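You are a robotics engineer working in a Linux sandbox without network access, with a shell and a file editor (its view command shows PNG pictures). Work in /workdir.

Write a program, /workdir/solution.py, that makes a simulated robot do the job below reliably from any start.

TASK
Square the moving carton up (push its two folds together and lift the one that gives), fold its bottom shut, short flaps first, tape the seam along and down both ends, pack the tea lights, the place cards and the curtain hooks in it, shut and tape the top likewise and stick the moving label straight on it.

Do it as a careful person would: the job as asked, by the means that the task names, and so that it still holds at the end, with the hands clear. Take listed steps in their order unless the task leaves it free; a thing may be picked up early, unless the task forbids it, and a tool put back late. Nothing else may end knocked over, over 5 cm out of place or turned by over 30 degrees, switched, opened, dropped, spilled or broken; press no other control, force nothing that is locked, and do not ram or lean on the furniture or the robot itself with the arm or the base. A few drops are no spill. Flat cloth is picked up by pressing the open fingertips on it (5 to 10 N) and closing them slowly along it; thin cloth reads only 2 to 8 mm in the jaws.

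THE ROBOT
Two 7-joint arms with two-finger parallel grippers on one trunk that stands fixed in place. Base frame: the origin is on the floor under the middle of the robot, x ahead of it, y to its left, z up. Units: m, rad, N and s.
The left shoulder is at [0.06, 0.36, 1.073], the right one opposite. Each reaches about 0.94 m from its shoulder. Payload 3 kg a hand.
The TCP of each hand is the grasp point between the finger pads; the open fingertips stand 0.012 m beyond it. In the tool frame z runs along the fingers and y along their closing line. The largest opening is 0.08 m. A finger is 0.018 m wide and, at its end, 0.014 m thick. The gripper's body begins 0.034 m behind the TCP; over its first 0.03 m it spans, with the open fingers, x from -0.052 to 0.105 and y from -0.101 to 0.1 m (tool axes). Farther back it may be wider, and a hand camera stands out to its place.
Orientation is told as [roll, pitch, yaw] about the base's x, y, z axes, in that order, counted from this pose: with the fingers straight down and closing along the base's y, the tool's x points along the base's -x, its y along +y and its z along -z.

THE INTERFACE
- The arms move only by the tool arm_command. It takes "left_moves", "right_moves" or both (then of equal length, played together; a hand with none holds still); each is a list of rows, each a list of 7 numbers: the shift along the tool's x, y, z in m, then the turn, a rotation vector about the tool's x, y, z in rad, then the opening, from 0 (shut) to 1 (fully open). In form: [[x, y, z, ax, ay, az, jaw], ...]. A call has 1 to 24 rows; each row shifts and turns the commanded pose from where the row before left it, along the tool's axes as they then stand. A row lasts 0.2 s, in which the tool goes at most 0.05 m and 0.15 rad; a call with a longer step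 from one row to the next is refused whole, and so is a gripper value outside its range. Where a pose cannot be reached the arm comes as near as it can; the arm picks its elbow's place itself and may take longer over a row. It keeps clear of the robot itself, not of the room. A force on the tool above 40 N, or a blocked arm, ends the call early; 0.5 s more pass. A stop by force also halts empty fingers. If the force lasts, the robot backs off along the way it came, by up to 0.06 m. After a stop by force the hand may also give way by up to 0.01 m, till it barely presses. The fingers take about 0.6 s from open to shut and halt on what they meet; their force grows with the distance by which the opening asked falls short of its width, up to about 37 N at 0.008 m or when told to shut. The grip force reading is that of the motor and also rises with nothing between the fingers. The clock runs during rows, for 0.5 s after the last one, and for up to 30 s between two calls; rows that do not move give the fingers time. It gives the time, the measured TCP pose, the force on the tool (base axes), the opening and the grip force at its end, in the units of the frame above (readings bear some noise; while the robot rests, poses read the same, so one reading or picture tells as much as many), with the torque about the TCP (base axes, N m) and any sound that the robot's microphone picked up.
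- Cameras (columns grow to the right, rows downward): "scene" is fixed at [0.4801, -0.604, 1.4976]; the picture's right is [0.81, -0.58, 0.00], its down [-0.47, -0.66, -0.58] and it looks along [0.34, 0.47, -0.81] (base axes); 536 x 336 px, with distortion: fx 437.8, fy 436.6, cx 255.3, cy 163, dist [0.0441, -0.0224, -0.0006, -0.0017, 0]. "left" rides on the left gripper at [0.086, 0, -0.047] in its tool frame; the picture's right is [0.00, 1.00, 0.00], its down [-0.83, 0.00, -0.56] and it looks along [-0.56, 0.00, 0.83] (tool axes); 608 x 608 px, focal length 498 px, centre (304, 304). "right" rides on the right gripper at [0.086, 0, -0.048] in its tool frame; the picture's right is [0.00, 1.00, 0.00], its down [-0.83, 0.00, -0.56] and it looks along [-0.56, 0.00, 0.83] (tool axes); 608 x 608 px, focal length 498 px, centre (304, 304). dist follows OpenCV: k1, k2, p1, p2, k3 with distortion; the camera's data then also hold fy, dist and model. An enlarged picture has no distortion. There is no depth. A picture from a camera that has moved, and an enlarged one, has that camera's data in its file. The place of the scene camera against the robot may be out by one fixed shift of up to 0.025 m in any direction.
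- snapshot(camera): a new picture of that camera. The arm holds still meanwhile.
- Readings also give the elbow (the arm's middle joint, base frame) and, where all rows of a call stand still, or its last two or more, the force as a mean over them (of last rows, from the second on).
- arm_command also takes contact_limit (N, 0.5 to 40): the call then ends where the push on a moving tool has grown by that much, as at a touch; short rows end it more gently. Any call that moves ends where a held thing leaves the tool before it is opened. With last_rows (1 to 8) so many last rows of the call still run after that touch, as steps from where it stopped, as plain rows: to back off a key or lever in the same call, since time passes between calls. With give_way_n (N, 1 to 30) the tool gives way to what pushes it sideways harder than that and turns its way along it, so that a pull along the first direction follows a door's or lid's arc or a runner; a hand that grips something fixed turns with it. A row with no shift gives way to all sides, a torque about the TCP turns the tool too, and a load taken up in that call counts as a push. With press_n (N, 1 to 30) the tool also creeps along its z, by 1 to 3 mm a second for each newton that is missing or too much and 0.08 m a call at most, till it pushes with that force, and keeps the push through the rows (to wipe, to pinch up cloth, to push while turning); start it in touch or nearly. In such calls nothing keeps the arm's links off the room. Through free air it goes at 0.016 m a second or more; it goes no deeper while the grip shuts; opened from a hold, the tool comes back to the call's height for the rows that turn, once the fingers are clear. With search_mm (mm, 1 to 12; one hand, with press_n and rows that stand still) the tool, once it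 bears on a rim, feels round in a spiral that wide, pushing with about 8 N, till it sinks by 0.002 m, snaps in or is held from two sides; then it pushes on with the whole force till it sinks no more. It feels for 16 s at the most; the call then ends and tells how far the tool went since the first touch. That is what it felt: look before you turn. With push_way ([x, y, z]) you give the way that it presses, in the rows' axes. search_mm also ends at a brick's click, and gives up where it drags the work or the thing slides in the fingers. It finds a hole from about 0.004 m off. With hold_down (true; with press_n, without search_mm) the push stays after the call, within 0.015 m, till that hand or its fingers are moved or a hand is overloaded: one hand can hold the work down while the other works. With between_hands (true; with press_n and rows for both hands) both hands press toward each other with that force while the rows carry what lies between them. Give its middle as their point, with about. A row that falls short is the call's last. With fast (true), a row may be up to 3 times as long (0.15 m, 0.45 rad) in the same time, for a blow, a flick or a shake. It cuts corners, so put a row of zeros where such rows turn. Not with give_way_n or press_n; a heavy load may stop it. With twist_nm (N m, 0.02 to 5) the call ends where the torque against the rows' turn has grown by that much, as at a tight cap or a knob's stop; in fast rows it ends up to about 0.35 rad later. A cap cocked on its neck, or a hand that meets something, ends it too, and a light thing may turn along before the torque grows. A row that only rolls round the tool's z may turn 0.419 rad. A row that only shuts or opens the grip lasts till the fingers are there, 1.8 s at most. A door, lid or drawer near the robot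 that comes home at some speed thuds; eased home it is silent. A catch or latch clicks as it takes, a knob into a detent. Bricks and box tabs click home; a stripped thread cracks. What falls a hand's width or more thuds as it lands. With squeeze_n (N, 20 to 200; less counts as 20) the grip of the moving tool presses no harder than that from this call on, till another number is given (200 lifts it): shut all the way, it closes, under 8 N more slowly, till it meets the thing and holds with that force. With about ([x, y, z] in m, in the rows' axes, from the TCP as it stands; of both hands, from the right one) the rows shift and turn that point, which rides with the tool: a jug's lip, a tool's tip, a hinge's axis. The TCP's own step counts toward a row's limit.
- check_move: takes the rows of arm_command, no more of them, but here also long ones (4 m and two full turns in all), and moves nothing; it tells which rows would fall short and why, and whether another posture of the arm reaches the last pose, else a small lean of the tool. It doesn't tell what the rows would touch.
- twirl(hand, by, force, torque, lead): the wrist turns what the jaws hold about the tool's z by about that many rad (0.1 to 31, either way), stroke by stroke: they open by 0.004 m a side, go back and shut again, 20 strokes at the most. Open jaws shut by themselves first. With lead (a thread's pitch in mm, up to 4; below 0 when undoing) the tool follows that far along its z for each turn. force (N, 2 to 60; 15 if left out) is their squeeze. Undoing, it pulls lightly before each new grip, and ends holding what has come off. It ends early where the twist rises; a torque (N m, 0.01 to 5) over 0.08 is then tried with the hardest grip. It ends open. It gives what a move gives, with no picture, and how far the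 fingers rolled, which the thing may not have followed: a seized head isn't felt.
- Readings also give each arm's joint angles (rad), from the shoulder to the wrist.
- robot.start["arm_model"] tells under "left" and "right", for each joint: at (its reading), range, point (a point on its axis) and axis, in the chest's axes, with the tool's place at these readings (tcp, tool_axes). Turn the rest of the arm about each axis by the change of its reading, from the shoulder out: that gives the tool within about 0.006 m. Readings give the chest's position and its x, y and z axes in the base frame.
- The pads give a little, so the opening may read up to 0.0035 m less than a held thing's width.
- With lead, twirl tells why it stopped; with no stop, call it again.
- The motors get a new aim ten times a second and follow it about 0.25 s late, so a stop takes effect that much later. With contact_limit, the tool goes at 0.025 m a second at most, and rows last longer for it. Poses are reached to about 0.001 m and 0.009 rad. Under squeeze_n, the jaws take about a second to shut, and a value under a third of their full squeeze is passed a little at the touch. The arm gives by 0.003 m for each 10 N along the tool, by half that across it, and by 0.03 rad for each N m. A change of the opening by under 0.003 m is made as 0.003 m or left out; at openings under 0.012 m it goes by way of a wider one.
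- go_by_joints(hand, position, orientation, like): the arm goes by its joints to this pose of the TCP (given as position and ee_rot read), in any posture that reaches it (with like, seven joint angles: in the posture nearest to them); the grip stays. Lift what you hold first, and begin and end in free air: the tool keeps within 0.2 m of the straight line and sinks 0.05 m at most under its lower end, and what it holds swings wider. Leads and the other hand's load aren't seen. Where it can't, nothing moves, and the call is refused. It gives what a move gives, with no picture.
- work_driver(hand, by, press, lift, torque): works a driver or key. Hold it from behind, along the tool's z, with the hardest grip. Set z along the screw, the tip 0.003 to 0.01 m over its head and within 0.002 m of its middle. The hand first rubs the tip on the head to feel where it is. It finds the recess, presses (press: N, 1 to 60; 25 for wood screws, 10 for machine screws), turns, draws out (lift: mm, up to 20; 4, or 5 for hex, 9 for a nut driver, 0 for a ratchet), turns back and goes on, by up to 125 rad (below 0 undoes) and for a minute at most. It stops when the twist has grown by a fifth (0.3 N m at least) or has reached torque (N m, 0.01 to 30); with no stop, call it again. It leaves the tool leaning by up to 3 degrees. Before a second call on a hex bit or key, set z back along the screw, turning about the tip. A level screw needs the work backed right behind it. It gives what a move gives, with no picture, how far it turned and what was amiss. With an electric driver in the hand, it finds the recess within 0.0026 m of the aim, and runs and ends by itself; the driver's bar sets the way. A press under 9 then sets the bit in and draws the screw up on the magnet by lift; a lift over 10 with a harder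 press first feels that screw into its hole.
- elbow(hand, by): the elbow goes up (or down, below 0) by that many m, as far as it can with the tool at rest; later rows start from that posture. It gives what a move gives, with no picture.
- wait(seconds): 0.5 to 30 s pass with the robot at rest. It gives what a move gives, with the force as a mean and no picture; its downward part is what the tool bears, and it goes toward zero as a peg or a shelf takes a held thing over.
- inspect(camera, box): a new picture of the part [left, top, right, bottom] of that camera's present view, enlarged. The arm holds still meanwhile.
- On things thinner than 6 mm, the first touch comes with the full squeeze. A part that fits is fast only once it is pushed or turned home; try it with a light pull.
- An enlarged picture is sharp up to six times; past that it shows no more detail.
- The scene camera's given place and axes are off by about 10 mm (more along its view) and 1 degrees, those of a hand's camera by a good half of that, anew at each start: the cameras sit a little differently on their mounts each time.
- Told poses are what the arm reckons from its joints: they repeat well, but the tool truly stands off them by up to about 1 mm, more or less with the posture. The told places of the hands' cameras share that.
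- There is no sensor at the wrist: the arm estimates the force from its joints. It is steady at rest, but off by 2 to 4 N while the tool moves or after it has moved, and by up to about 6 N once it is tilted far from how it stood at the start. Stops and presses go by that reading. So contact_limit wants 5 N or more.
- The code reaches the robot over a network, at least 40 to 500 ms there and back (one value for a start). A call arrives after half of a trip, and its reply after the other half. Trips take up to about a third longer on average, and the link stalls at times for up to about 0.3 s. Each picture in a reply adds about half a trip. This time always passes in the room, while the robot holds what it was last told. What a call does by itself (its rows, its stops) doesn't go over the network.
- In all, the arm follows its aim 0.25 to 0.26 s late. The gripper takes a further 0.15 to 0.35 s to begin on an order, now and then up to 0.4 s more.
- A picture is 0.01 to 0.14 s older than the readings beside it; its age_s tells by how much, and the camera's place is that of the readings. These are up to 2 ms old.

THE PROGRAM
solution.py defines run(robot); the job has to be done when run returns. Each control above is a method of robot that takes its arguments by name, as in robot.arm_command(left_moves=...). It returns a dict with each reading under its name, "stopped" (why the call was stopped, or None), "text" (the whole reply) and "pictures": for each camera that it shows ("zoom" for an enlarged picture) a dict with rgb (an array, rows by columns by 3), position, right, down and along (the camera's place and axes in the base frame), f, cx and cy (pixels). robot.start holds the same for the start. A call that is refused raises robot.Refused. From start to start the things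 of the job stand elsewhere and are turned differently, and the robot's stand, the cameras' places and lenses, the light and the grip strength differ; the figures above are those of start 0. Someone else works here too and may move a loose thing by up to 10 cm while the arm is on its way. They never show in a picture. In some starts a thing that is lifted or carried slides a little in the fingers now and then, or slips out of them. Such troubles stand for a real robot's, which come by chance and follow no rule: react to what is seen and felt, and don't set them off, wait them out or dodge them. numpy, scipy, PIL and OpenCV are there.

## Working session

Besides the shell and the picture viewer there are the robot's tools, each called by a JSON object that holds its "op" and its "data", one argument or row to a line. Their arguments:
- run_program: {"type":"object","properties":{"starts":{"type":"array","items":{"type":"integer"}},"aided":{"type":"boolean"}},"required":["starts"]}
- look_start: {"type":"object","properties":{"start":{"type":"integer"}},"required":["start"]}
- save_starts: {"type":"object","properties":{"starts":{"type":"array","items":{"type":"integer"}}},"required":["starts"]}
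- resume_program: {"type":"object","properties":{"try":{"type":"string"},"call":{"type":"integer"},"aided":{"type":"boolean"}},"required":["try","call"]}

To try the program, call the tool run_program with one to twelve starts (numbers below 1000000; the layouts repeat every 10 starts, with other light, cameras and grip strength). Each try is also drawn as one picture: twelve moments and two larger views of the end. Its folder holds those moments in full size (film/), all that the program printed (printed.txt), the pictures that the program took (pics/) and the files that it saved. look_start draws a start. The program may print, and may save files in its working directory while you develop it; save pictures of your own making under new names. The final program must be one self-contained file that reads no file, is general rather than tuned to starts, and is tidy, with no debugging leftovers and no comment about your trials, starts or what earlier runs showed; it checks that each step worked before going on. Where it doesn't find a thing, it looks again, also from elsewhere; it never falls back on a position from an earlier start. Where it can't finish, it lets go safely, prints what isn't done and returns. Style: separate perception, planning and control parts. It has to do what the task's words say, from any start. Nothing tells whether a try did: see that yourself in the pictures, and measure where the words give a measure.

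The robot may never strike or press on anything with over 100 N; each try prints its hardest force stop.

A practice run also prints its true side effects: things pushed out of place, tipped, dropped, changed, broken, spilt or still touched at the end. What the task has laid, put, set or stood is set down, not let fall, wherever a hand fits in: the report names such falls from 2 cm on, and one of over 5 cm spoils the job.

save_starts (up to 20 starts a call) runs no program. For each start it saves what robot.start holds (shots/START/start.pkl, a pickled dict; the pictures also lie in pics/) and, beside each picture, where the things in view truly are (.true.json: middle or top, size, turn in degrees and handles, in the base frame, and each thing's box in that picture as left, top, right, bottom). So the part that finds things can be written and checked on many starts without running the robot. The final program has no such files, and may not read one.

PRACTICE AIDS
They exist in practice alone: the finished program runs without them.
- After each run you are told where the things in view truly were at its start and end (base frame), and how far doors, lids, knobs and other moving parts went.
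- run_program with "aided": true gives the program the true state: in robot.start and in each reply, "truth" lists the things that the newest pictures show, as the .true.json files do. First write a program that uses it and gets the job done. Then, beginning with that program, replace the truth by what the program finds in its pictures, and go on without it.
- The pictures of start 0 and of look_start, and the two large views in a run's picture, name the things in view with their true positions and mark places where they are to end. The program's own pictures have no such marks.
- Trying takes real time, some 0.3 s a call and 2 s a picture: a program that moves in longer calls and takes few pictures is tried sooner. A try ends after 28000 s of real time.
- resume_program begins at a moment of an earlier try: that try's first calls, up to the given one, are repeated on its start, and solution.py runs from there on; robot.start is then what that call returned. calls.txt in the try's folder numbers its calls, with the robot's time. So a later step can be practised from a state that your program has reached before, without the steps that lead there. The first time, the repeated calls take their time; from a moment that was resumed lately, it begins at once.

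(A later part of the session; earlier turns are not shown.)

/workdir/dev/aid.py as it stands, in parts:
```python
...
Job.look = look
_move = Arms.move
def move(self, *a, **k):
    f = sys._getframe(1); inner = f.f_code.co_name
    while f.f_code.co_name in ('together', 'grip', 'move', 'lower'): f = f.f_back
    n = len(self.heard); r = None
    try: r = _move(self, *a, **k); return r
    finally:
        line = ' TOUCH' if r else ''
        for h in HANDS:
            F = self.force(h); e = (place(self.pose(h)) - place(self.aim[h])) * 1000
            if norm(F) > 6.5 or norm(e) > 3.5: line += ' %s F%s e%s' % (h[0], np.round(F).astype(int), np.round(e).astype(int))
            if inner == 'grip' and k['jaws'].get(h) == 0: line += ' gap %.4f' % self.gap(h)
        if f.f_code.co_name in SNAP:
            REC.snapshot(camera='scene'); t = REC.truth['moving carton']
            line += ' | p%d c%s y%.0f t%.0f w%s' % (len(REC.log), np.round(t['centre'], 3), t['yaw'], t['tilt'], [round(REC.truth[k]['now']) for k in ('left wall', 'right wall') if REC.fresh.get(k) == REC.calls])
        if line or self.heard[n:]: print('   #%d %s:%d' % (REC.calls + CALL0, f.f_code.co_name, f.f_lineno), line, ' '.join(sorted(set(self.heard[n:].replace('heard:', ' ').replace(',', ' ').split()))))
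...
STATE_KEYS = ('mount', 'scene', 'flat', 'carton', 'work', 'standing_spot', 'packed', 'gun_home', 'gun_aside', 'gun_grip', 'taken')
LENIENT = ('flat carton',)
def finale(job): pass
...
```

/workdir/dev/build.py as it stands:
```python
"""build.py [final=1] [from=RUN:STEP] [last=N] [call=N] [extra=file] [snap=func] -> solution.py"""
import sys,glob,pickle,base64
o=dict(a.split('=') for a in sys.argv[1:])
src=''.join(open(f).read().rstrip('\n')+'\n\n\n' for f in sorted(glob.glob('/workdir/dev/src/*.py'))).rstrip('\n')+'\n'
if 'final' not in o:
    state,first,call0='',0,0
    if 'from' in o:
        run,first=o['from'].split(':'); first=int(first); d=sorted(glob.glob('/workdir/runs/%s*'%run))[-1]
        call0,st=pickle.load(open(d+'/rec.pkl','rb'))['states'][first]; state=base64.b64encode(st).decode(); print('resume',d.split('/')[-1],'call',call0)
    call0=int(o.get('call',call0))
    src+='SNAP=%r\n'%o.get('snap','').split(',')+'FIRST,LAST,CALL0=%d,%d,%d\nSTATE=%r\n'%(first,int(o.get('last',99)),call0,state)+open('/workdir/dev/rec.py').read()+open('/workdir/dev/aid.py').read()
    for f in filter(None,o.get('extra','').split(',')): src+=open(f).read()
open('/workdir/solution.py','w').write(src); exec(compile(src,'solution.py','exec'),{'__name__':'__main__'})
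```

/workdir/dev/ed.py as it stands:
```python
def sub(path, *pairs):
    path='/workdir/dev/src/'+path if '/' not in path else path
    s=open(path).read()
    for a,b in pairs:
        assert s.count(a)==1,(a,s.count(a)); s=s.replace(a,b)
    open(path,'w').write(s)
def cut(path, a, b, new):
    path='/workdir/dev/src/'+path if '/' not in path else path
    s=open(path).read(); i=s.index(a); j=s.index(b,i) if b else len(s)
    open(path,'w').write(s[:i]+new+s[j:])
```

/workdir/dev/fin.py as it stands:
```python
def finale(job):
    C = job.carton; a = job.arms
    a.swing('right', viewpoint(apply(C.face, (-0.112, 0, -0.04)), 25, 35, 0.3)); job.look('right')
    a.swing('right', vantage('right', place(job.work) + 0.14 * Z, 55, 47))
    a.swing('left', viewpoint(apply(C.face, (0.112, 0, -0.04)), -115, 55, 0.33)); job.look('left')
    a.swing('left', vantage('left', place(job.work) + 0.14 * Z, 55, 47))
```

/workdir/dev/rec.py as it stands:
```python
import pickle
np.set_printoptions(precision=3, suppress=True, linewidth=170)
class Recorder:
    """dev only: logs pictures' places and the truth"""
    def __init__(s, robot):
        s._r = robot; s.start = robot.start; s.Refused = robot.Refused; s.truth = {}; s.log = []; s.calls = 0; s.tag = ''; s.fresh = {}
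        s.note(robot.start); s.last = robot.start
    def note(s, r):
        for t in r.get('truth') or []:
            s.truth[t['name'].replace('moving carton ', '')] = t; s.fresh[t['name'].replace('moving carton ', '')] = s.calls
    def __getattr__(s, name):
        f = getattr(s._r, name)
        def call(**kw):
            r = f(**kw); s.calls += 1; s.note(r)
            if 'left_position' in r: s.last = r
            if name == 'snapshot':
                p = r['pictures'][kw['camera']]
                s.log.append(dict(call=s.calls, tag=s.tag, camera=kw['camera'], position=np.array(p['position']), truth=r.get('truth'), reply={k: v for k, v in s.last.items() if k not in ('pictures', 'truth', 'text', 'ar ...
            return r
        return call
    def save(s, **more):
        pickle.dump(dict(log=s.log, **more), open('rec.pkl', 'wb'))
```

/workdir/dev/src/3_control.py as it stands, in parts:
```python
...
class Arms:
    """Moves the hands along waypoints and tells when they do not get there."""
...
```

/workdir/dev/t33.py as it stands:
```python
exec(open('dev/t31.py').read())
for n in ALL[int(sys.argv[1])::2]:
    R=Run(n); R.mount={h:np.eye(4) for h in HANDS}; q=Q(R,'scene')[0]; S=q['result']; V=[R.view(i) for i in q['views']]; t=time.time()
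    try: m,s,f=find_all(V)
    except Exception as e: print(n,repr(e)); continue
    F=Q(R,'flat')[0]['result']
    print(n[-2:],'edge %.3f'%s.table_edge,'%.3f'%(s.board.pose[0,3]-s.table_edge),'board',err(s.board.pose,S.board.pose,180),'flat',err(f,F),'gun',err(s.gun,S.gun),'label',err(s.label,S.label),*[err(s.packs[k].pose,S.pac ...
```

```bash
cd /workdir && export OMP_NUM_THREADS=1 OPENBLAS_NUM_THREADS=1 && python3 - <<'EOF'
exec(open('dev/ed.py').read())
sub('dev/aid.py',
("""            if inner == 'grip' and""","""            q = np.array(self.reply[h + '_joint angles']); m = np.minimum(q - QLO, QHI - q)
            if (h in k or h in (k.get('jaws') or ()) or len(a) == 2) and (m.min() < 0.12 or f.f_code.co_name == 'open_and_stand'): line += ' %s%s q%s' % (h[0], ' LIM%d' % (m.argmin() + 1) if m.min() < 0.12 else '', str(np.round(q, 1)).replace('  ', ' '))
            if inner == 'grip' and"""),
("_move = Arms.move\n","_move = Arms.move\nQLO, QHI = np.array([[-2.86234, 2.86234], [-1.72788, 1.72788], [-2.86234, 2.86234], [0.10472, 3.03687], [-2.86234, 2.86234], [-0.57596, 3.12414], [-3.64774, 2.07694]]).T\n"),
("LENIENT = ('flat carton',)","LENIENT = ()"))
EOF
(python3 dev/t33.py 0 > /tmp/a0.txt 2>&1 &) ; timeout 400 python3 dev/t33.py 1 | cut -c1-200; sleep 20; cut -c1-200 /tmp/a0.txt; python3 dev/lint.py
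```

```text
31 edge 0.555 0.228 board ( -1   1  0.3) flat ( -1  -0 -0.0) gun (  4   4  1.6) label ( -2   1  0.5) ( -1   1  0.4) ( -2   2  0.2) ( -1   1  0.2) 12s
33 edge 0.556 0.227 board ( -0   2  0.3) flat (  0  -1 -0.2) gun ( -0   3  0.5) label ( -0   2  0.3) ( -0   2  0.4) ( -0   2  0.1) (  0   1  0.3) 11s
35 edge 0.557 0.236 board (  1   1 -0.1) flat (  1   0 -0.3) gun (  2   4  1.0) label (  1   0 -0.2) (  1   1 -0.1) (  1   1 -0.1) (  1  -0 -0.2) 12s
37 edge 0.555 0.214 board ( -1  -1 -0.1) flat ( -1  -1  0.1) gun ( -2   1  0.3) label ( -2  -0 -0.1) ( -1  -0 -0.1) ( -1   0 -0.2) ( -1   0 -0.1) 9s
39 edge 0.557 0.212 board (  1   1 -0.1) flat ( -1   0 -0.0) gun ( -2   3  1.0) label (  1   1  0.1) (  1   1  0.0) (  0   2 -0.0) (  1   1 -0.1) 10s
41 edge 0.557 0.226 board (  0  -0  0.3) flat (  0  -1 -0.0) gun (  4   3  1.2) label ( -1  -0  0.3) (  0  -1  0.3) (  0  -1  0.4) ( -1  -0  0.3) 9s
43 edge 0.556 0.227 board ( -0   0  0.2) flat ( -0  -1 -0.3) gun ( -1   2  0.4) label ( -1   0  0.3) ( -0   0  0.2) ( -0   0  0.3) (  1  -0  0.2) 11s
45 edge 0.556 0.237 board (  0   2 -0.1) flat ( -0   1 -0.3) gun (  1   4  1.1) label (  0   2 -0.1) ( -0   2 -0.0) ( -0   2 -0.1) (  0   2 -0.1) 10s
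47 edge 0.556 0.214 board ( -0  -0 -0.0) flat (  0  -1  0.2) gun ( -1   2  0.5) label ( -1   0  0.1) ( -0   0  0.0) ( -0   1 -0.1) ( -1   1  0.0) 11s
49 edge 0.557 0.213 board (  2  -1  0.0) flat (  1  -1 -0.0) gun ( -1   4  1.1) label (  1  -1  0.1) (  2  -1 -0.1) (  1  -1 -0.0) (  1  -1 -0.1) 11s
51 edge 0.556 0.227 board (  0   0  0.2) flat (  0  -0 -0.1) gun (  2   3  1.2) label ( -0   0  0.2) (  1   1  0.2) ( -0   1  0.4) (  0   0  0.2) 11s
54 edge 0.605 0.206 board ( -1   1  0.6) flat (  0  -1  0.4) gun ( -0   0 -0.4) label ( -1   0  0.7) ( -1  -0  0.6) ( -2   0  0.6) ( -1   1  0.6) 10s
56 edge 0.556 0.223 board ( -0   1 -0.2) flat ( -1  -0 -0.5) gun ( -2   3  1.2) label ( -0   1 -0.2) ( -0   1 -0.1) ( -0   1 -0.2) ( -0   1 -0.2) 10s
30 edge 0.557 0.216 board (  2   0 -0.4) flat (  1   0  0.3) gun (  0   3  0.8) label (  2  -0 -0.3) (  2   1 -0.3) (  1   0 -0.4) (  2   1 -0.5) 12s
32 edge 0.556 0.210 board (  1  -1 -0.4) flat ( -1  -1 -0.4) gun ( -5   2 -0.2) label (  0  -2 -0.3) (  1  -0 -0.3) (  2  -0 -0.4) (  2  -1 -0.4) 13s
34 edge 0.605 0.207 board ( -0   0  0.5) flat ( -1  -1  0.2) gun ( -1  -1 -0.7) label ( -1  -0  0.7) ( -1  -0  0.6) ( -1   0  0.5) ( -1   0  0.5) 12s
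36 edge 0.556 0.222 board ( -1  -1  0.1) flat (  1  -1 -0.2) gun (  1   4  1.4) label ( -1  -1  0.1) ( -1  -1  0.1) ( -1  -1  0.1) ( -1  -1 -0.0) 9s
38 edge 0.555 0.194 board (  0   1 -0.3) flat (  0   0  0.1) gun (  1   4  0.6) label ( -1   1 -0.3) (  0   1 -0.3) ( -0   1 -0.4) (  0   1 -0.3) 10s
40 edge 0.555 0.216 board ( -0  -0 -0.3) flat ( -0  -1  0.4) gun (  1   1  1.1) label ( -0  -0 -0.2) ( -0   1 -0.2) ( -1   0 -0.3) ( -1   0 -0.4) 9s
42 edge 0.556 0.209 board ( -0   0 -0.1) flat ( -1  -0 -0.1) gun ( -3   2  0.1) label ( -1   0  0.0) ( -1   1 -0.1) ( -0   1 -0.1) ( -0   1 -0.1) 11s
44 edge 0.606 0.206 board (  1   1  0.3) flat ( -1   0 -0.1) gun ( -3   5  1.1) label ( -1  -1  0.3) (  0   0  0.0) (  0   1  0.3) (  0   0  0.1) 11s
46 edge 0.557 0.222 board ( -0  -0 -0.1) flat ( -0   0 -0.4) gun ( -1   5  1.4) label ( -1  -1  0.3) ( -0   0  0.0) ( -1  -0 -0.1) ( -0  -0 -0.3) 12s
48 edge 0.555 0.195 board (  1   1 -0.5) flat ( -0   1 -0.1) gun ( -1   4  0.6) label ( -0   0 -0.5) (  1   1 -0.5) (  1   2 -0.6) (  1   1 -0.5) 10s
50 edge 0.557 0.216 board (  2   1 -0.4) flat (  1   1  0.3) gun (  0   3  0.8) label (  1   1 -0.3) (  2   1 -0.2) (  1   1 -0.4) (  1   1 -0.4) 12s
53 edge 0.556 0.229 board (  1   1  0.0) flat (  0   0 -0.5) gun ( -2   4  0.5) label (  0   0  0.1) (  1   1  0.2) (  1   1  0.1) (  2   0 -0.0) 11s
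55 edge 0.559 0.235 board (  1  -0  0.0) flat (  2   0 -0.1) gun (  4   4  1.1) label (  1  -1  0.2) (  1  -0  0.2) (  1  -0  0.0) (  1   0 -0.1) 10s
58 edge 0.558 0.193 board (  1   0 -0.5) flat (  1   1  0.0) gun ( -1   5  0.6) label ( -0  -0 -0.4) (  1   0 -0.4) (  1   1 -0.5) (  1   1 -0.4) 10s
undefined hand top
undefined name top
undefined size top
unused local pose hand_boxes
undefined self top
unused local red colours
unused local green colours
unused local blue colours
unused local views cover
unused local blur search
unused local pose slides
unused local points misses
unused local values remount
unused local ys grid
unused local z grid
unused local target vantage
unused local azimuth vantage
unused local pitch vantage
unused local radius clearance
unused local at crease_path
unused local face splay_grip
unused local across splay_grip
unused local height splay_grip
unused local spot wall_grip
unused local across wall_grip
unused local part move
unused local hand genexpr
unused local scale look
unused local state look
unused local held keep_at_work
unused ['run']
long lines 3 of 1947
```

```bash
cd /workdir && python3 dev/build.py extra=dev/fin.py
```

```text
(no output)
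```

{"op": "run_program", "data": {
  "starts": [71,72,73,74,76,77,78,79],
  "aided": true
}}

```text
start 71: the program ran to its end; ended at 1288 s after 503 calls; force stops 0; side effects: none; picture: runs/085_start71/film.png
truly, at the start (base frame, m): moving carton middle [0.736, -0.14, 0.742], turned -93.0 degrees; tea lights middle [0.671, 0.053, 0.77], turned -6.0 degrees; moving carton inside top [0.691, -0.138, 0.823], turned -93.0 degrees; place cards middle [0.647, 0.172, 0.764], turned -92.0 degrees; curtain hooks middle [0.732, 0.171, 0.766], turned -83.0 degrees; moving label middle [0.864, 0.126, 0.824], turned -88.0 degrees; moving carton back bottom flap middle [0.636, -0.295, 0.751], turned to 0.0 degrees (shut 90.0, open 0.0); black felt board middle [0.783, 0.133, 0.744], turned -88.0 degrees; moving carton right bottom flap middle [0.639, -0.325, 0.745], turned to -0.0 degrees (shut 90.0, open 0.0); moving carton front bottom flap middle [0.645, -0.135, 0.742], turned to 0.0 degrees (shut 90.0, open 0.0); moving carton back wall middle [0.727, -0.3, 0.751], turned to 178.0 degrees (shut 90.0, open 0.0); moving carton left bottom flap middle [0.65, -0.105, 0.748], turned to 0.0 degrees (shut 90.0, open 0.0); moving carton right wall middle [0.726, -0.33, 0.745], turned to 2.0 degrees (shut 90.0, open 0.0); label feeder middle [0.89, 0.127, 0.786], turned -88.0 degrees; moving carton left wall middle [0.738, -0.11, 0.748], turned to 2.0 degrees (shut 90.0, open 0.0); moving carton back top flap middle [0.819, -0.305, 0.751], turned to 0.0 degrees (shut 90.0, open 0.0)
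truly, at the end (base frame, m): moving carton middle [0.663, -0.142, 0.792], turned -4.0 degrees; moving label middle [0.667, -0.185, 0.846], turned -94.0 degrees; moving carton back top flap middle [0.654, -0.265, 0.844], turned to 88.3 degrees (shut 90.0, open 0.0); moving carton front top flap middle [0.66, -0.183, 0.844], turned to 88.9 degrees (shut 90.0, open 0.0); moving carton left top flap middle [0.586, -0.219, 0.839], turned to 89.6 degrees (shut 90.0, open 0.0)
truly, parts that move: moving carton back bottom flap turns from 90 (shut) to 0 (open) degrees: 0 at the start, -4.3 to 90.3 on the way, 90 at the end; moving carton right bottom flap turns from 90 (shut) to 0 (open) degrees: -0 at the start, -0 to 97.9 on the way, 89.7 at the end; moving carton front bottom flap turns from 90 (shut) to 0 (open) degrees: 0 at the start, -0.4 to 90.3 on the way, 90 at the end; moving carton back wall turns from 90 (shut) to 0 (open) degrees: 178 at the start, 45 to 178 on the way, 90.1 at the end; moving carton left bottom flap turns from 90 (shut) to 0 (open) degrees: 0 at the start, 0 to 98.9 on the way, 89.7 at the end; moving carton right wall turns from 90 (shut) to 0 (open) degrees: 2 at the start, 2 to 135 on the way, 89.9 at the end; moving carton left wall turns from 90 (shut) to 0 (open) degrees: 2 at the start, 2 to 135 on the way, 89.9 at the end; moving carton back top flap turns from 90 (shut) to 0 (open) degrees: 0 at the start, -60.6 to 90.2 on the way, 88.3 at the end
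FAILED | Could not pack the tea lights: the arm stopped: stopped in row 5 (right hand): the held th | Could not pack the curtain hooks: the fingers missed the curtain hooks | Could not pack the curtain hooks: the arm stopped: stopped in row 5 (right hand): the held | CRASH Trouble('the robot refused: it found no way there; nothing moved') [('finale', 2118)

start 72: the program ran to its end; ended at 1177 s after 488 calls; force stops 0; side effects: none; picture: runs/085_start72/film.png
truly, at the start (base frame, m): moving carton middle [0.755, -0.23, 0.742], turned -90.0 degrees; tea lights middle [0.65, -0.03, 0.77], turned -8.0 degrees; moving carton inside top [0.71, -0.23, 0.823], turned -90.0 degrees; place cards middle [0.63, 0.09, 0.764], turned -94.0 degrees; curtain hooks middle [0.715, 0.085, 0.766], turned -85.0 degrees; moving label middle [0.845, 0.035, 0.824], turned -90.0 degrees; moving carton left bottom flap middle [0.667, -0.2, 0.748], turned to 0.0 degrees (shut 90.0, open 0.0); moving carton front bottom flap middle [0.664, -0.23, 0.742], turned to 0.0 degrees (shut 90.0, open 0.0); black felt board middle [0.765, 0.045, 0.744], turned -90.0 degrees; moving carton back bottom flap middle [0.664, -0.39, 0.751], turned to 0.0 degrees (shut 90.0, open 0.0); moving carton right bottom flap middle [0.667, -0.42, 0.745], turned to -0.0 degrees (shut 90.0, open 0.0); label feeder middle [0.871, 0.035, 0.786], turned -90.0 degrees; moving carton left wall middle [0.755, -0.2, 0.748], turned to 2.0 degrees (shut 90.0, open 0.0); red t-shirt middle [0.808, 0.478, 0.772], its own corners (two of the hem, then the upper outer ends) [[0.729, 0.473, 0.741], [0.801, 0.482, 0.741], [0.858, 0.379, 0.741], [0.754, 0.554, 0.741]], the middle of its top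 edge [0.892, 0.455, 0.745], 20% lying open; moving carton back wall middle [0.755, -0.39, 0.751], turned to 178.0 degrees (shut 90.0, open 0.0)
truly, at the end (base frame, m): moving carton middle [0.655, -0.163, 0.792], turned -3.0 degrees; moving label middle [0.657, -0.205, 0.845], turned -93.0 degrees; moving carton back top flap middle [0.643, -0.285, 0.843], turned to 90.0 degrees (shut 90.0, open 0.0); moving carton left top flap middle [0.577, -0.242, 0.839], turned to 89.9 degrees (shut 90.0, open 0.0); moving carton front top flap middle [0.653, -0.203, 0.843], turned to 90.2 degrees (shut 90.0, open 0.0)
truly, parts that move: moving carton left bottom flap turns from 90 (shut) to 0 (open) degrees: 0 at the start, 0 to 98.6 on the way, 89.7 at the end; moving carton front bottom flap turns from 90 (shut) to 0 (open) degrees: 0 at the start, -0.2 to 90.3 on the way, 90 at the end; moving carton back bottom flap turns from 90 (shut) to 0 (open) degrees: 0 at the start, -4.5 to 90.3 on the way, 90 at the end; moving carton right bottom flap turns from 90 (shut) to 0 (open) degrees: -0 at the start, -0 to 97.2 on the way, 89.7 at the end; moving carton left wall turns from 90 (shut) to 0 (open) degrees: 2 at the start, 2 to 135 on the way, 91.9 at the end; moving carton back wall turns from 90 (shut) to 0 (open) degrees: 178 at the start, 45 to 178 on the way, 88.1 at the end; moving carton right wall turns from 90 (shut) to 0 (open) degrees: 2 at the start, 2 to 135 on the way, 91.9 at the end; moving carton back top flap turns from 90 (shut) to 0 (open) degrees: 0 at the start, -58.8 to 90.3 on the way, 90 at the end
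FAILED | Could not pack the tea lights: something is in the way of the hand | Could not tape the top: the arm stopped: stopped in row 4 (right hand): the held thing lef | CRASH Trouble('the robot refused: it found no way there; nothing moved') [('finale', 2118)

start 73: the program ran to its end; ended at 1162 s after 438 calls; force stops 0; side effects: none; picture: runs/085_start73/film.png
truly, at the start (base frame, m): moving carton middle [0.714, -0.177, 0.742], turned -83.0 degrees; tea lights middle [0.664, 0.078, 0.77], turned -12.0 degrees; moving carton inside top [0.67, -0.183, 0.823], turned -83.0 degrees; place cards middle [0.652, 0.199, 0.764], turned -98.0 degrees; curtain hooks middle [0.736, 0.189, 0.766], turned -89.0 degrees; moving label middle [0.863, 0.13, 0.824], turned -94.0 degrees; black felt board middle [0.784, 0.145, 0.744], turned -94.0 degrees; moving carton left bottom flap middle [0.624, -0.158, 0.748], turned to 0.0 degrees (shut 90.0, open 0.0); moving carton front bottom flap middle [0.624, -0.188, 0.742], turned to 0.0 degrees (shut 90.0, open 0.0); moving carton back bottom flap middle [0.642, -0.347, 0.751], turned to 0.0 degrees (shut 90.0, open 0.0); moving carton right bottom flap middle [0.65, -0.376, 0.745], turned to -0.0 degrees (shut 90.0, open 0.0); label feeder middle [0.889, 0.128, 0.786], turned -94.0 degrees; moving carton left wall middle [0.711, -0.147, 0.748], turned to 2.0 degrees (shut 90.0, open 0.0); moving carton back wall middle [0.733, -0.336, 0.751], turned to 178.0 degrees (shut 90.0, open 0.0); moving carton right wall middle [0.737, -0.366, 0.745], turned to 2.0 degrees (shut 90.0, open 0.0)
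truly, at the end (base frame, m): moving carton middle [0.665, -0.144, 0.792], turned -4.0 degrees; moving label middle [0.668, -0.186, 0.845], turned -94.0 degrees; moving carton back top flap middle [0.658, -0.267, 0.843], turned to 89.7 degrees (shut 90.0, open 0.0); moving carton front top flap middle [0.663, -0.184, 0.843], turned to 90.0 degrees (shut 90.0, open 0.0); moving carton left top flap middle [0.589, -0.221, 0.839], turned to 89.7 degrees (shut 90.0, open 0.0)
truly, parts that move: moving carton left bottom flap turns from 90 (shut) to 0 (open) degrees: 0 at the start, 0 to 97 on the way, 89.7 at the end; moving carton front bottom flap turns from 90 (shut) to 0 (open) degrees: 0 at the start, 0 to 90.3 on the way, 90 at the end; moving carton back bottom flap turns from 90 (shut) to 0 (open) degrees: 0 at the start, -4.6 to 90.3 on the way, 90 at the end; moving carton right bottom flap turns from 90 (shut) to 0 (open) degrees: -0 at the start, -0 to 96.7 on the way, 89.7 at the end; moving carton left wall turns from 90 (shut) to 0 (open) degrees: 2 at the start, 2 to 135 on the way, 89.9 at the end; moving carton back wall turns from 90 (shut) to 0 (open) degrees: 178 at the start, 45 to 178 on the way, 90.1 at the end; moving carton right wall turns from 90 (shut) to 0 (open) degrees: 2 at the start, 2 to 135 on the way, 89.9 at the end; moving carton back top flap turns from 90 (shut) to 0 (open) degrees: 0 at the start, -59 to 90 on the way, 89.7 at the end
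FAILED | Could not square the carton up: it has been moved | CRASH Trouble('the robot refused: it found no way there; nothing moved') [('finale', 2118)

start 74: the program ran to its end; ended at 1200 s after 444 calls; force stops 0; side effects: none; picture: runs/085_start74/film.png
truly, at the start (base frame, m): moving carton middle [0.797, -0.275, 0.742], turned -94.0 degrees; tea lights middle [0.705, -0.086, 0.77], turned -3.0 degrees; moving carton inside top [0.752, -0.272, 0.823], turned -94.0 degrees; place cards middle [0.674, 0.031, 0.764], turned -89.0 degrees; curtain hooks middle [0.759, 0.034, 0.766], turned -80.0 degrees; moving label middle [0.893, -0.003, 0.824], turned -85.0 degrees; moving carton back bottom flap middle [0.695, -0.428, 0.751], turned to 0.0 degrees (shut 90.0, open 0.0); moving carton right bottom flap middle [0.697, -0.459, 0.745], turned to -0.0 degrees (shut 90.0, open 0.0); moving carton front bottom flap middle [0.705, -0.269, 0.742], turned to 0.0 degrees (shut 90.0, open 0.0); moving carton left bottom flap middle [0.711, -0.239, 0.748], turned to 0.0 degrees (shut 90.0, open 0.0); moving carton back wall middle [0.786, -0.435, 0.751], turned to 178.0 degrees (shut 90.0, open 0.0)
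truly, at the end (base frame, m): moving carton middle [0.674, -0.199, 0.792], turned -2.0 degrees; moving label middle [0.675, -0.24, 0.845], turned -93.0 degrees; moving carton back top flap middle [0.669, -0.322, 0.844], turned to 89.1 degrees (shut 90.0, open 0.0); moving carton front top flap middle [0.672, -0.24, 0.843], turned to 89.6 degrees (shut 90.0, open 0.0); moving carton left top flap middle [0.6, -0.278, 0.839], turned to 89.7 degrees (shut 90.0, open 0.0)
truly, parts that move: moving carton back bottom flap turns from 90 (shut) to 0 (open) degrees: 0 at the start, -5.8 to 90.3 on the way, 90 at the end; moving carton right bottom flap turns from 90 (shut) to 0 (open) degrees: -0 at the start, -0 to 97.7 on the way, 89.7 at the end; moving carton front bottom flap turns from 90 (shut) to 0 (open) degrees: 0 at the start, 0 to 90.3 on the way, 90 at the end; moving carton left bottom flap turns from 90 (shut) to 0 (open) degrees: 0 at the start, 0 to 98 on the way, 89.7 at the end; moving carton back wall turns from 90 (shut) to 0 (open) degrees: 178 at the start, 45 to 178 on the way, 90.2 at the end; moving carton left wall turns from 90 (shut) to 0 (open) degrees: 2 at the start, 2 to 135 on the way, 89.8 at the end; moving carton back top flap turns from 90 (shut) to 0 (open) degrees: 0 at the start, -59.1 to 90.3 on the way, 89.1 at the end; moving carton front top flap turns from 90 (shut) to 0 (open) degrees: 0 at the start, -57.9 to 90.3 on the way, 89.6 at the end
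FAILED | CRASH Trouble('the robot refused: it found no way there; nothing moved') [('finale', 2118)

start 76: the program ran to its end; ended at 1278 s after 500 calls; force stops 0; side effects: none; picture: runs/085_start76/film.png
truly, at the start (base frame, m): moving carton middle [0.717, -0.151, 0.742], turned -67.0 degrees; tea lights middle [0.668, 0.057, 0.77], turned -5.0 degrees; moving carton inside top [0.676, -0.168, 0.823], turned -67.0 degrees; place cards middle [0.642, 0.176, 0.764], turned -91.0 degrees; curtain hooks middle [0.727, 0.175, 0.766], turned -82.0 degrees; moving label middle [0.859, 0.132, 0.824], turned -87.0 degrees; moving carton left bottom flap middle [0.625, -0.157, 0.748], turned to 0.0 degrees (shut 90.0, open 0.0); moving carton front bottom flap middle [0.633, -0.186, 0.742], turned to 0.0 degrees (shut 90.0, open 0.0); moving carton back bottom flap middle [0.694, -0.334, 0.751], turned to 0.0 degrees (shut 90.0, open 0.0); black felt board middle [0.779, 0.138, 0.744], turned -87.0 degrees; moving carton right bottom flap middle [0.71, -0.36, 0.745], turned to -0.0 degrees (shut 90.0, open 0.0); moving carton left wall middle [0.706, -0.123, 0.748], turned to 2.0 degrees (shut 90.0, open 0.0)
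truly, at the end (base frame, m): moving carton middle [0.671, -0.141, 0.792], turned -4.0 degrees; moving label middle [0.748, 0.201, 0.994], turned 33.0 degrees; label feeder middle [0.885, 0.133, 0.786], turned -87.0 degrees; black felt board middle [0.779, 0.138, 0.744], turned -87.0 degrees
truly, parts that move: moving carton left bottom flap turns from 90 (shut) to 0 (open) degrees: 0 at the start, 0 to 97.4 on the way, 89.7 at the end; moving carton front bottom flap turns from 90 (shut) to 0 (open) degrees: 0 at the start, -0.3 to 90.3 on the way, 90 at the end; moving carton back bottom flap turns from 90 (shut) to 0 (open) degrees: 0 at the start, -6 to 90.3 on the way, 90 at the end; moving carton right bottom flap turns from 90 (shut) to 0 (open) degrees: -0 at the start, -0 to 97.5 on the way, 89.7 at the end; moving carton left wall turns from 90 (shut) to 0 (open) degrees: 2 at the start, 2 to 135 on the way, 89.9 at the end; moving carton back wall turns from 90 (shut) to 0 (open) degrees: 178 at the start, 45 to 178 on the way, 90.1 at the end; moving carton right wall turns from 90 (shut) to 0 (open) degrees: 2 at the start, 2 to 135 on the way, 89.9 at the end; moving carton back top flap turns from 90 (shut) to 0 (open) degrees: 0 at the start, -60.2 to 90.3 on the way, 90.2 at the end
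FAILED | Could not square the carton up: it has been moved | Could not square the carton up: it has been moved | Could not pack the place cards: the fingers missed the place cards | Could not stick the label on: the label is not between the fingers | Could not stick the label on: the label cannot be seen

start 77: the program ran to its end; ended at 1272 s after 523 calls; force stops 0; side effects: none; picture: runs/085_start77/film.png
truly, at the start (base frame, m): moving carton middle [0.733, -0.237, 0.742], turned -98.0 degrees; tea lights middle [0.66, -0.034, 0.77], turned -4.0 degrees; moving carton inside top [0.689, -0.231, 0.823], turned -98.0 degrees; place cards middle [0.632, 0.085, 0.764], turned -90.0 degrees; curtain hooks middle [0.718, 0.085, 0.766], turned -81.0 degrees; moving label middle [0.851, 0.044, 0.824], turned -86.0 degrees; moving carton front bottom flap middle [0.643, -0.225, 0.742], turned to 0.0 degrees (shut 90.0, open 0.0); moving carton left bottom flap middle [0.651, -0.196, 0.748], turned to 0.0 degrees (shut 90.0, open 0.0); moving carton back bottom flap middle [0.621, -0.383, 0.751], turned to 0.0 degrees (shut 90.0, open 0.0); moving carton right bottom flap middle [0.621, -0.414, 0.745], turned to -0.0 degrees (shut 90.0, open 0.0); moving carton left wall middle [0.737, -0.208, 0.748], turned to 2.0 degrees (shut 90.0, open 0.0); moving carton back wall middle [0.711, -0.396, 0.751], turned to 178.0 degrees (shut 90.0, open 0.0); black felt board middle [0.77, 0.049, 0.744], turned -86.0 degrees; moving carton left top flap middle [0.824, -0.22, 0.748], turned to 0.0 degrees (shut 90.0, open 0.0); moving carton front top flap middle [0.824, -0.25, 0.742], turned to 0.0 degrees (shut 90.0, open 0.0); moving carton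 back top flap middle [0.802, -0.408, 0.751], turned to 0.0 degrees (shut 90.0, open 0.0)
truly, at the end (base frame, m): moving carton middle [0.655, -0.174, 0.792], turned 6.0 degrees; moving label middle [0.664, -0.215, 0.845], turned -84.0 degrees; moving carton front top flap middle [0.659, -0.214, 0.843], turned to 89.7 degrees (shut 90.0, open 0.0); moving carton left top flap middle [0.593, -0.263, 0.839], turned to 89.7 degrees (shut 90.0, open 0.0); moving carton back top flap middle [0.668, -0.296, 0.843], turned to 89.4 degrees (shut 90.0, open 0.0)
truly, parts that move: moving carton front bottom flap turns from 90 (shut) to 0 (open) degrees: 0 at the start, -1.4 to 90.3 on the way, 90 at the end; moving carton left bottom flap turns from 90 (shut) to 0 (open) degrees: 0 at the start, 0 to 98 on the way, 89.7 at the end; moving carton back bottom flap turns from 90 (shut) to 0 (open) degrees: 0 at the start, -3.8 to 90.3 on the way, 90 at the end; moving carton right bottom flap turns from 90 (shut) to 0 (open) degrees: -0 at the start, -0 to 96.9 on the way, 89.7 at the end; moving carton left wall turns from 90 (shut) to 0 (open) degrees: 2 at the start, 2 to 135 on the way, 89.9 at the end; moving carton back wall turns from 90 (shut) to 0 (open) degrees: 178 at the start, 45 to 178 on the way, 90.1 at the end; moving carton left top flap turns from 90 (shut) to 0 (open) degrees: 0 at the start, 0 to 97.1 on the way, 89.7 at the end; moving carton front top flap turns from 90 (shut) to 0 (open) degrees: 0 at the start, -60.4 to 90.3 on the way, 89.7 at the end
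FAILED | Could not square the carton up: it has been moved | Could not square the carton up: it has been moved | Could not square the carton up: the flat carton cannot be seen | Could not pack the tea lights: the right hand cannot get at the tea lights | CRASH Trouble('the robot refused: it found no way there; nothing moved') [('finale', 2118)

start 78: the program ran to its end; ended at 447 s after 204 calls; force stops 0; side effects: none; picture: runs/085_start78/film.png
truly, at the start (base frame, m): moving carton middle [0.71, -0.219, 0.742], turned -95.0 degrees; tea lights middle [0.635, 0.021, 0.77], turned -7.0 degrees; moving carton inside top [0.666, -0.215, 0.823], turned -95.0 degrees; place cards middle [0.614, 0.14, 0.764], turned -93.0 degrees; curtain hooks middle [0.699, 0.136, 0.766], turned -84.0 degrees; moving label middle [0.83, 0.088, 0.824], turned -89.0 degrees; moving carton front bottom flap middle [0.619, -0.211, 0.742], turned to 0.0 degrees (shut 90.0, open 0.0); moving carton left bottom flap middle [0.626, -0.181, 0.748], turned to 0.0 degrees (shut 90.0, open 0.0); moving carton back bottom flap middle [0.606, -0.37, 0.751], turned to 0.0 degrees (shut 90.0, open 0.0); moving carton left wall middle [0.713, -0.188, 0.748], turned to 2.0 degrees (shut 90.0, open 0.0); moving carton back wall middle [0.697, -0.378, 0.751], turned to 178.0 degrees (shut 90.0, open 0.0); moving carton left top flap middle [0.8, -0.196, 0.748], turned to 0.0 degrees (shut 90.0, open 0.0); moving carton front top flap middle [0.801, -0.226, 0.742], turned to 0.0 degrees (shut 90.0, open 0.0); moving carton back top flap middle [0.788, -0.386, 0.751], turned to 0.0 degrees (shut 90.0, open 0.0); black felt board middle [0.749, 0.097, 0.744], turned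 -89.0 degrees; label feeder middle [0.856, 0.088, 0.786], turned -89.0 degrees
truly, at the end (base frame, m): moving carton middle [0.655, -0.141, 0.871], turned 178.0 degrees; tea lights middle [0.635, 0.021, 0.77], turned -7.0 degrees; place cards middle [0.614, 0.14, 0.764], turned -93.0 degrees; curtain hooks middle [0.699, 0.136, 0.766], turned -84.0 degrees; moving label middle [0.83, 0.088, 0.824], turned -89.0 degrees; moving carton front bottom flap middle [0.654, -0.174, 0.947], turned to 52.7 degrees (shut 90.0, open 0.0); moving carton right bottom flap middle [0.578, -0.222, 0.919], turned to 88.7 degrees (shut 90.0, open 0.0); moving carton back bottom flap middle [0.644, -0.274, 0.948], turned to 49.8 degrees (shut 90.0, open 0.0); moving carton right wall middle [0.537, -0.219, 0.871], turned to 87.8 degrees (shut 90.0, open 0.0); moving carton left bottom flap middle [0.72, -0.224, 0.919], turned to 88.8 degrees (shut 90.0, open 0.0)
truly, parts that move: moving carton front bottom flap turns from 90 (shut) to 0 (open) degrees: 0 at the start, -1 to 90 on the way, 52.7 at the end; moving carton left bottom flap turns from 90 (shut) to 0 (open) degrees: 0 at the start, 0 to 98.4 on the way, 88.8 at the end; moving carton back bottom flap turns from 90 (shut) to 0 (open) degrees: 0 at the start, -5.4 to 85.6 on the way, 49.8 at the end; moving carton left wall turns from 90 (shut) to 0 (open) degrees: 2 at the start, 2 to 135 on the way, 87.8 at the end; moving carton back wall turns from 90 (shut) to 0 (open) degrees: 178 at the start, 45 to 178 on the way, 92.2 at the end; moving carton left top flap turns from 90 (shut) to 0 (open) degrees: 0 at the start, 0 to 0 on the way, 0 at the end; moving carton front top flap turns from 90 (shut) to 0 (open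) degrees: 0 at the start, -0.8 to 1.7 on the way, 1.2 at the end; moving carton back top flap turns from 90 (shut) to 0 (open) degrees: 0 at the start, -0.1 to 5 on the way, 0.9 at the end
FAILED | Could not make room for the carton: the arm stopped: stopped in row 2 (right hand): the ar | Could not tape the bottom: the arm stopped: stopped in row 8 (right hand): the held thing  | Could not tape the bottom: the robot refused: it found no way there; nothing moved | Could not tape the bottom: the robot refused: it found no way there; nothing moved | Could not tape the bottom: the robot refused: it found no way there; nothing moved

start 79: the program ran to its end; ended at 1172 s after 443 calls; force stops 0; side effects: none; picture: runs/085_start79/film.png
truly, at the start (base frame, m): moving carton middle [0.725, -0.131, 0.742], turned -89.0 degrees; tea lights middle [0.657, 0.054, 0.77], turned -5.0 degrees; moving carton inside top [0.68, -0.131, 0.823], turned -89.0 degrees; place cards middle [0.631, 0.172, 0.764], turned -91.0 degrees; curtain hooks middle [0.716, 0.172, 0.766], turned -82.0 degrees; moving label middle [0.848, 0.129, 0.824], turned -87.0 degrees; moving carton back bottom flap middle [0.637, -0.292, 0.751], turned to 0.0 degrees (shut 90.0, open 0.0); moving carton right bottom flap middle [0.641, -0.322, 0.745], turned to -0.0 degrees (shut 90.0, open 0.0); moving carton back wall middle [0.728, -0.29, 0.751], turned to 178.0 degrees (shut 90.0, open 0.0); moving carton right wall middle [0.728, -0.321, 0.745], turned to 2.0 degrees (shut 90.0, open 0.0); moving carton front bottom flap middle [0.633, -0.132, 0.742], turned to 0.0 degrees (shut 90.0, open 0.0); moving carton back top flap middle [0.819, -0.289, 0.751], turned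 to 0.0 degrees (shut 90.0, open 0.0); moving carton left bottom flap middle [0.637, -0.102, 0.748], turned to 0.0 degrees (shut 90.0, open 0.0); moving carton left wall middle [0.724, -0.1, 0.748], turned to 2.0 degrees (shut 90.0, open 0.0); red tape gun middle [0.77, -0.477, 0.769], turned 13.0 degrees; moving carton front top flap middle [0.816, -0.129, 0.742], turned to 0.0 degrees (shut 90.0, open 0.0)
truly, at the end (base frame, m): moving carton middle [0.665, -0.147, 0.792], turned -1.0 degrees; moving label middle [0.668, -0.187, 0.846], turned -91.0 degrees; moving carton back top flap middle [0.657, -0.269, 0.844], turned to 88.5 degrees (shut 90.0, open 0.0); moving carton left top flap middle [0.589, -0.229, 0.839], turned to 89.7 degrees (shut 90.0, open 0.0); moving carton front top flap middle [0.664, -0.187, 0.844], turned to 89.0 degrees (shut 90.0, open 0.0)
truly, parts that move: moving carton back bottom flap turns from 90 (shut) to 0 (open) degrees: 0 at the start, -4.5 to 90.3 on the way, 90 at the end; moving carton right bottom flap turns from 90 (shut) to 0 (open) degrees: -0 at the start, -0 to 97 on the way, 89.7 at the end; moving carton back wall turns from 90 (shut) to 0 (open) degrees: 178 at the start, 45 to 178 on the way, 88.1 at the end; moving carton right wall turns from 90 (shut) to 0 (open) degrees: 2 at the start, 2 to 135 on the way, 91.9 at the end; moving carton front bottom flap turns from 90 (shut) to 0 (open) degrees: 0 at the start, -0.1 to 90.3 on the way, 90 at the end; moving carton back top flap turns from 90 (shut) to 0 (open) degrees: 0 at the start, -57.8 to 90.2 on the way, 88.5 at the end; moving carton left bottom flap turns from 90 (shut) to 0 (open) degrees: 0 at the start, 0 to 97.9 on the way, 89.7 at the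 end; moving carton left wall turns from 90 (shut) to 0 (open) degrees: 2 at the start, 2 to 135 on the way, 91.9 at the end
FAILED | Could not square the carton up: the flat carton cannot be seen | CRASH Trouble('the robot refused: it found no way there; nothing moved') [('finale', 2118)
```

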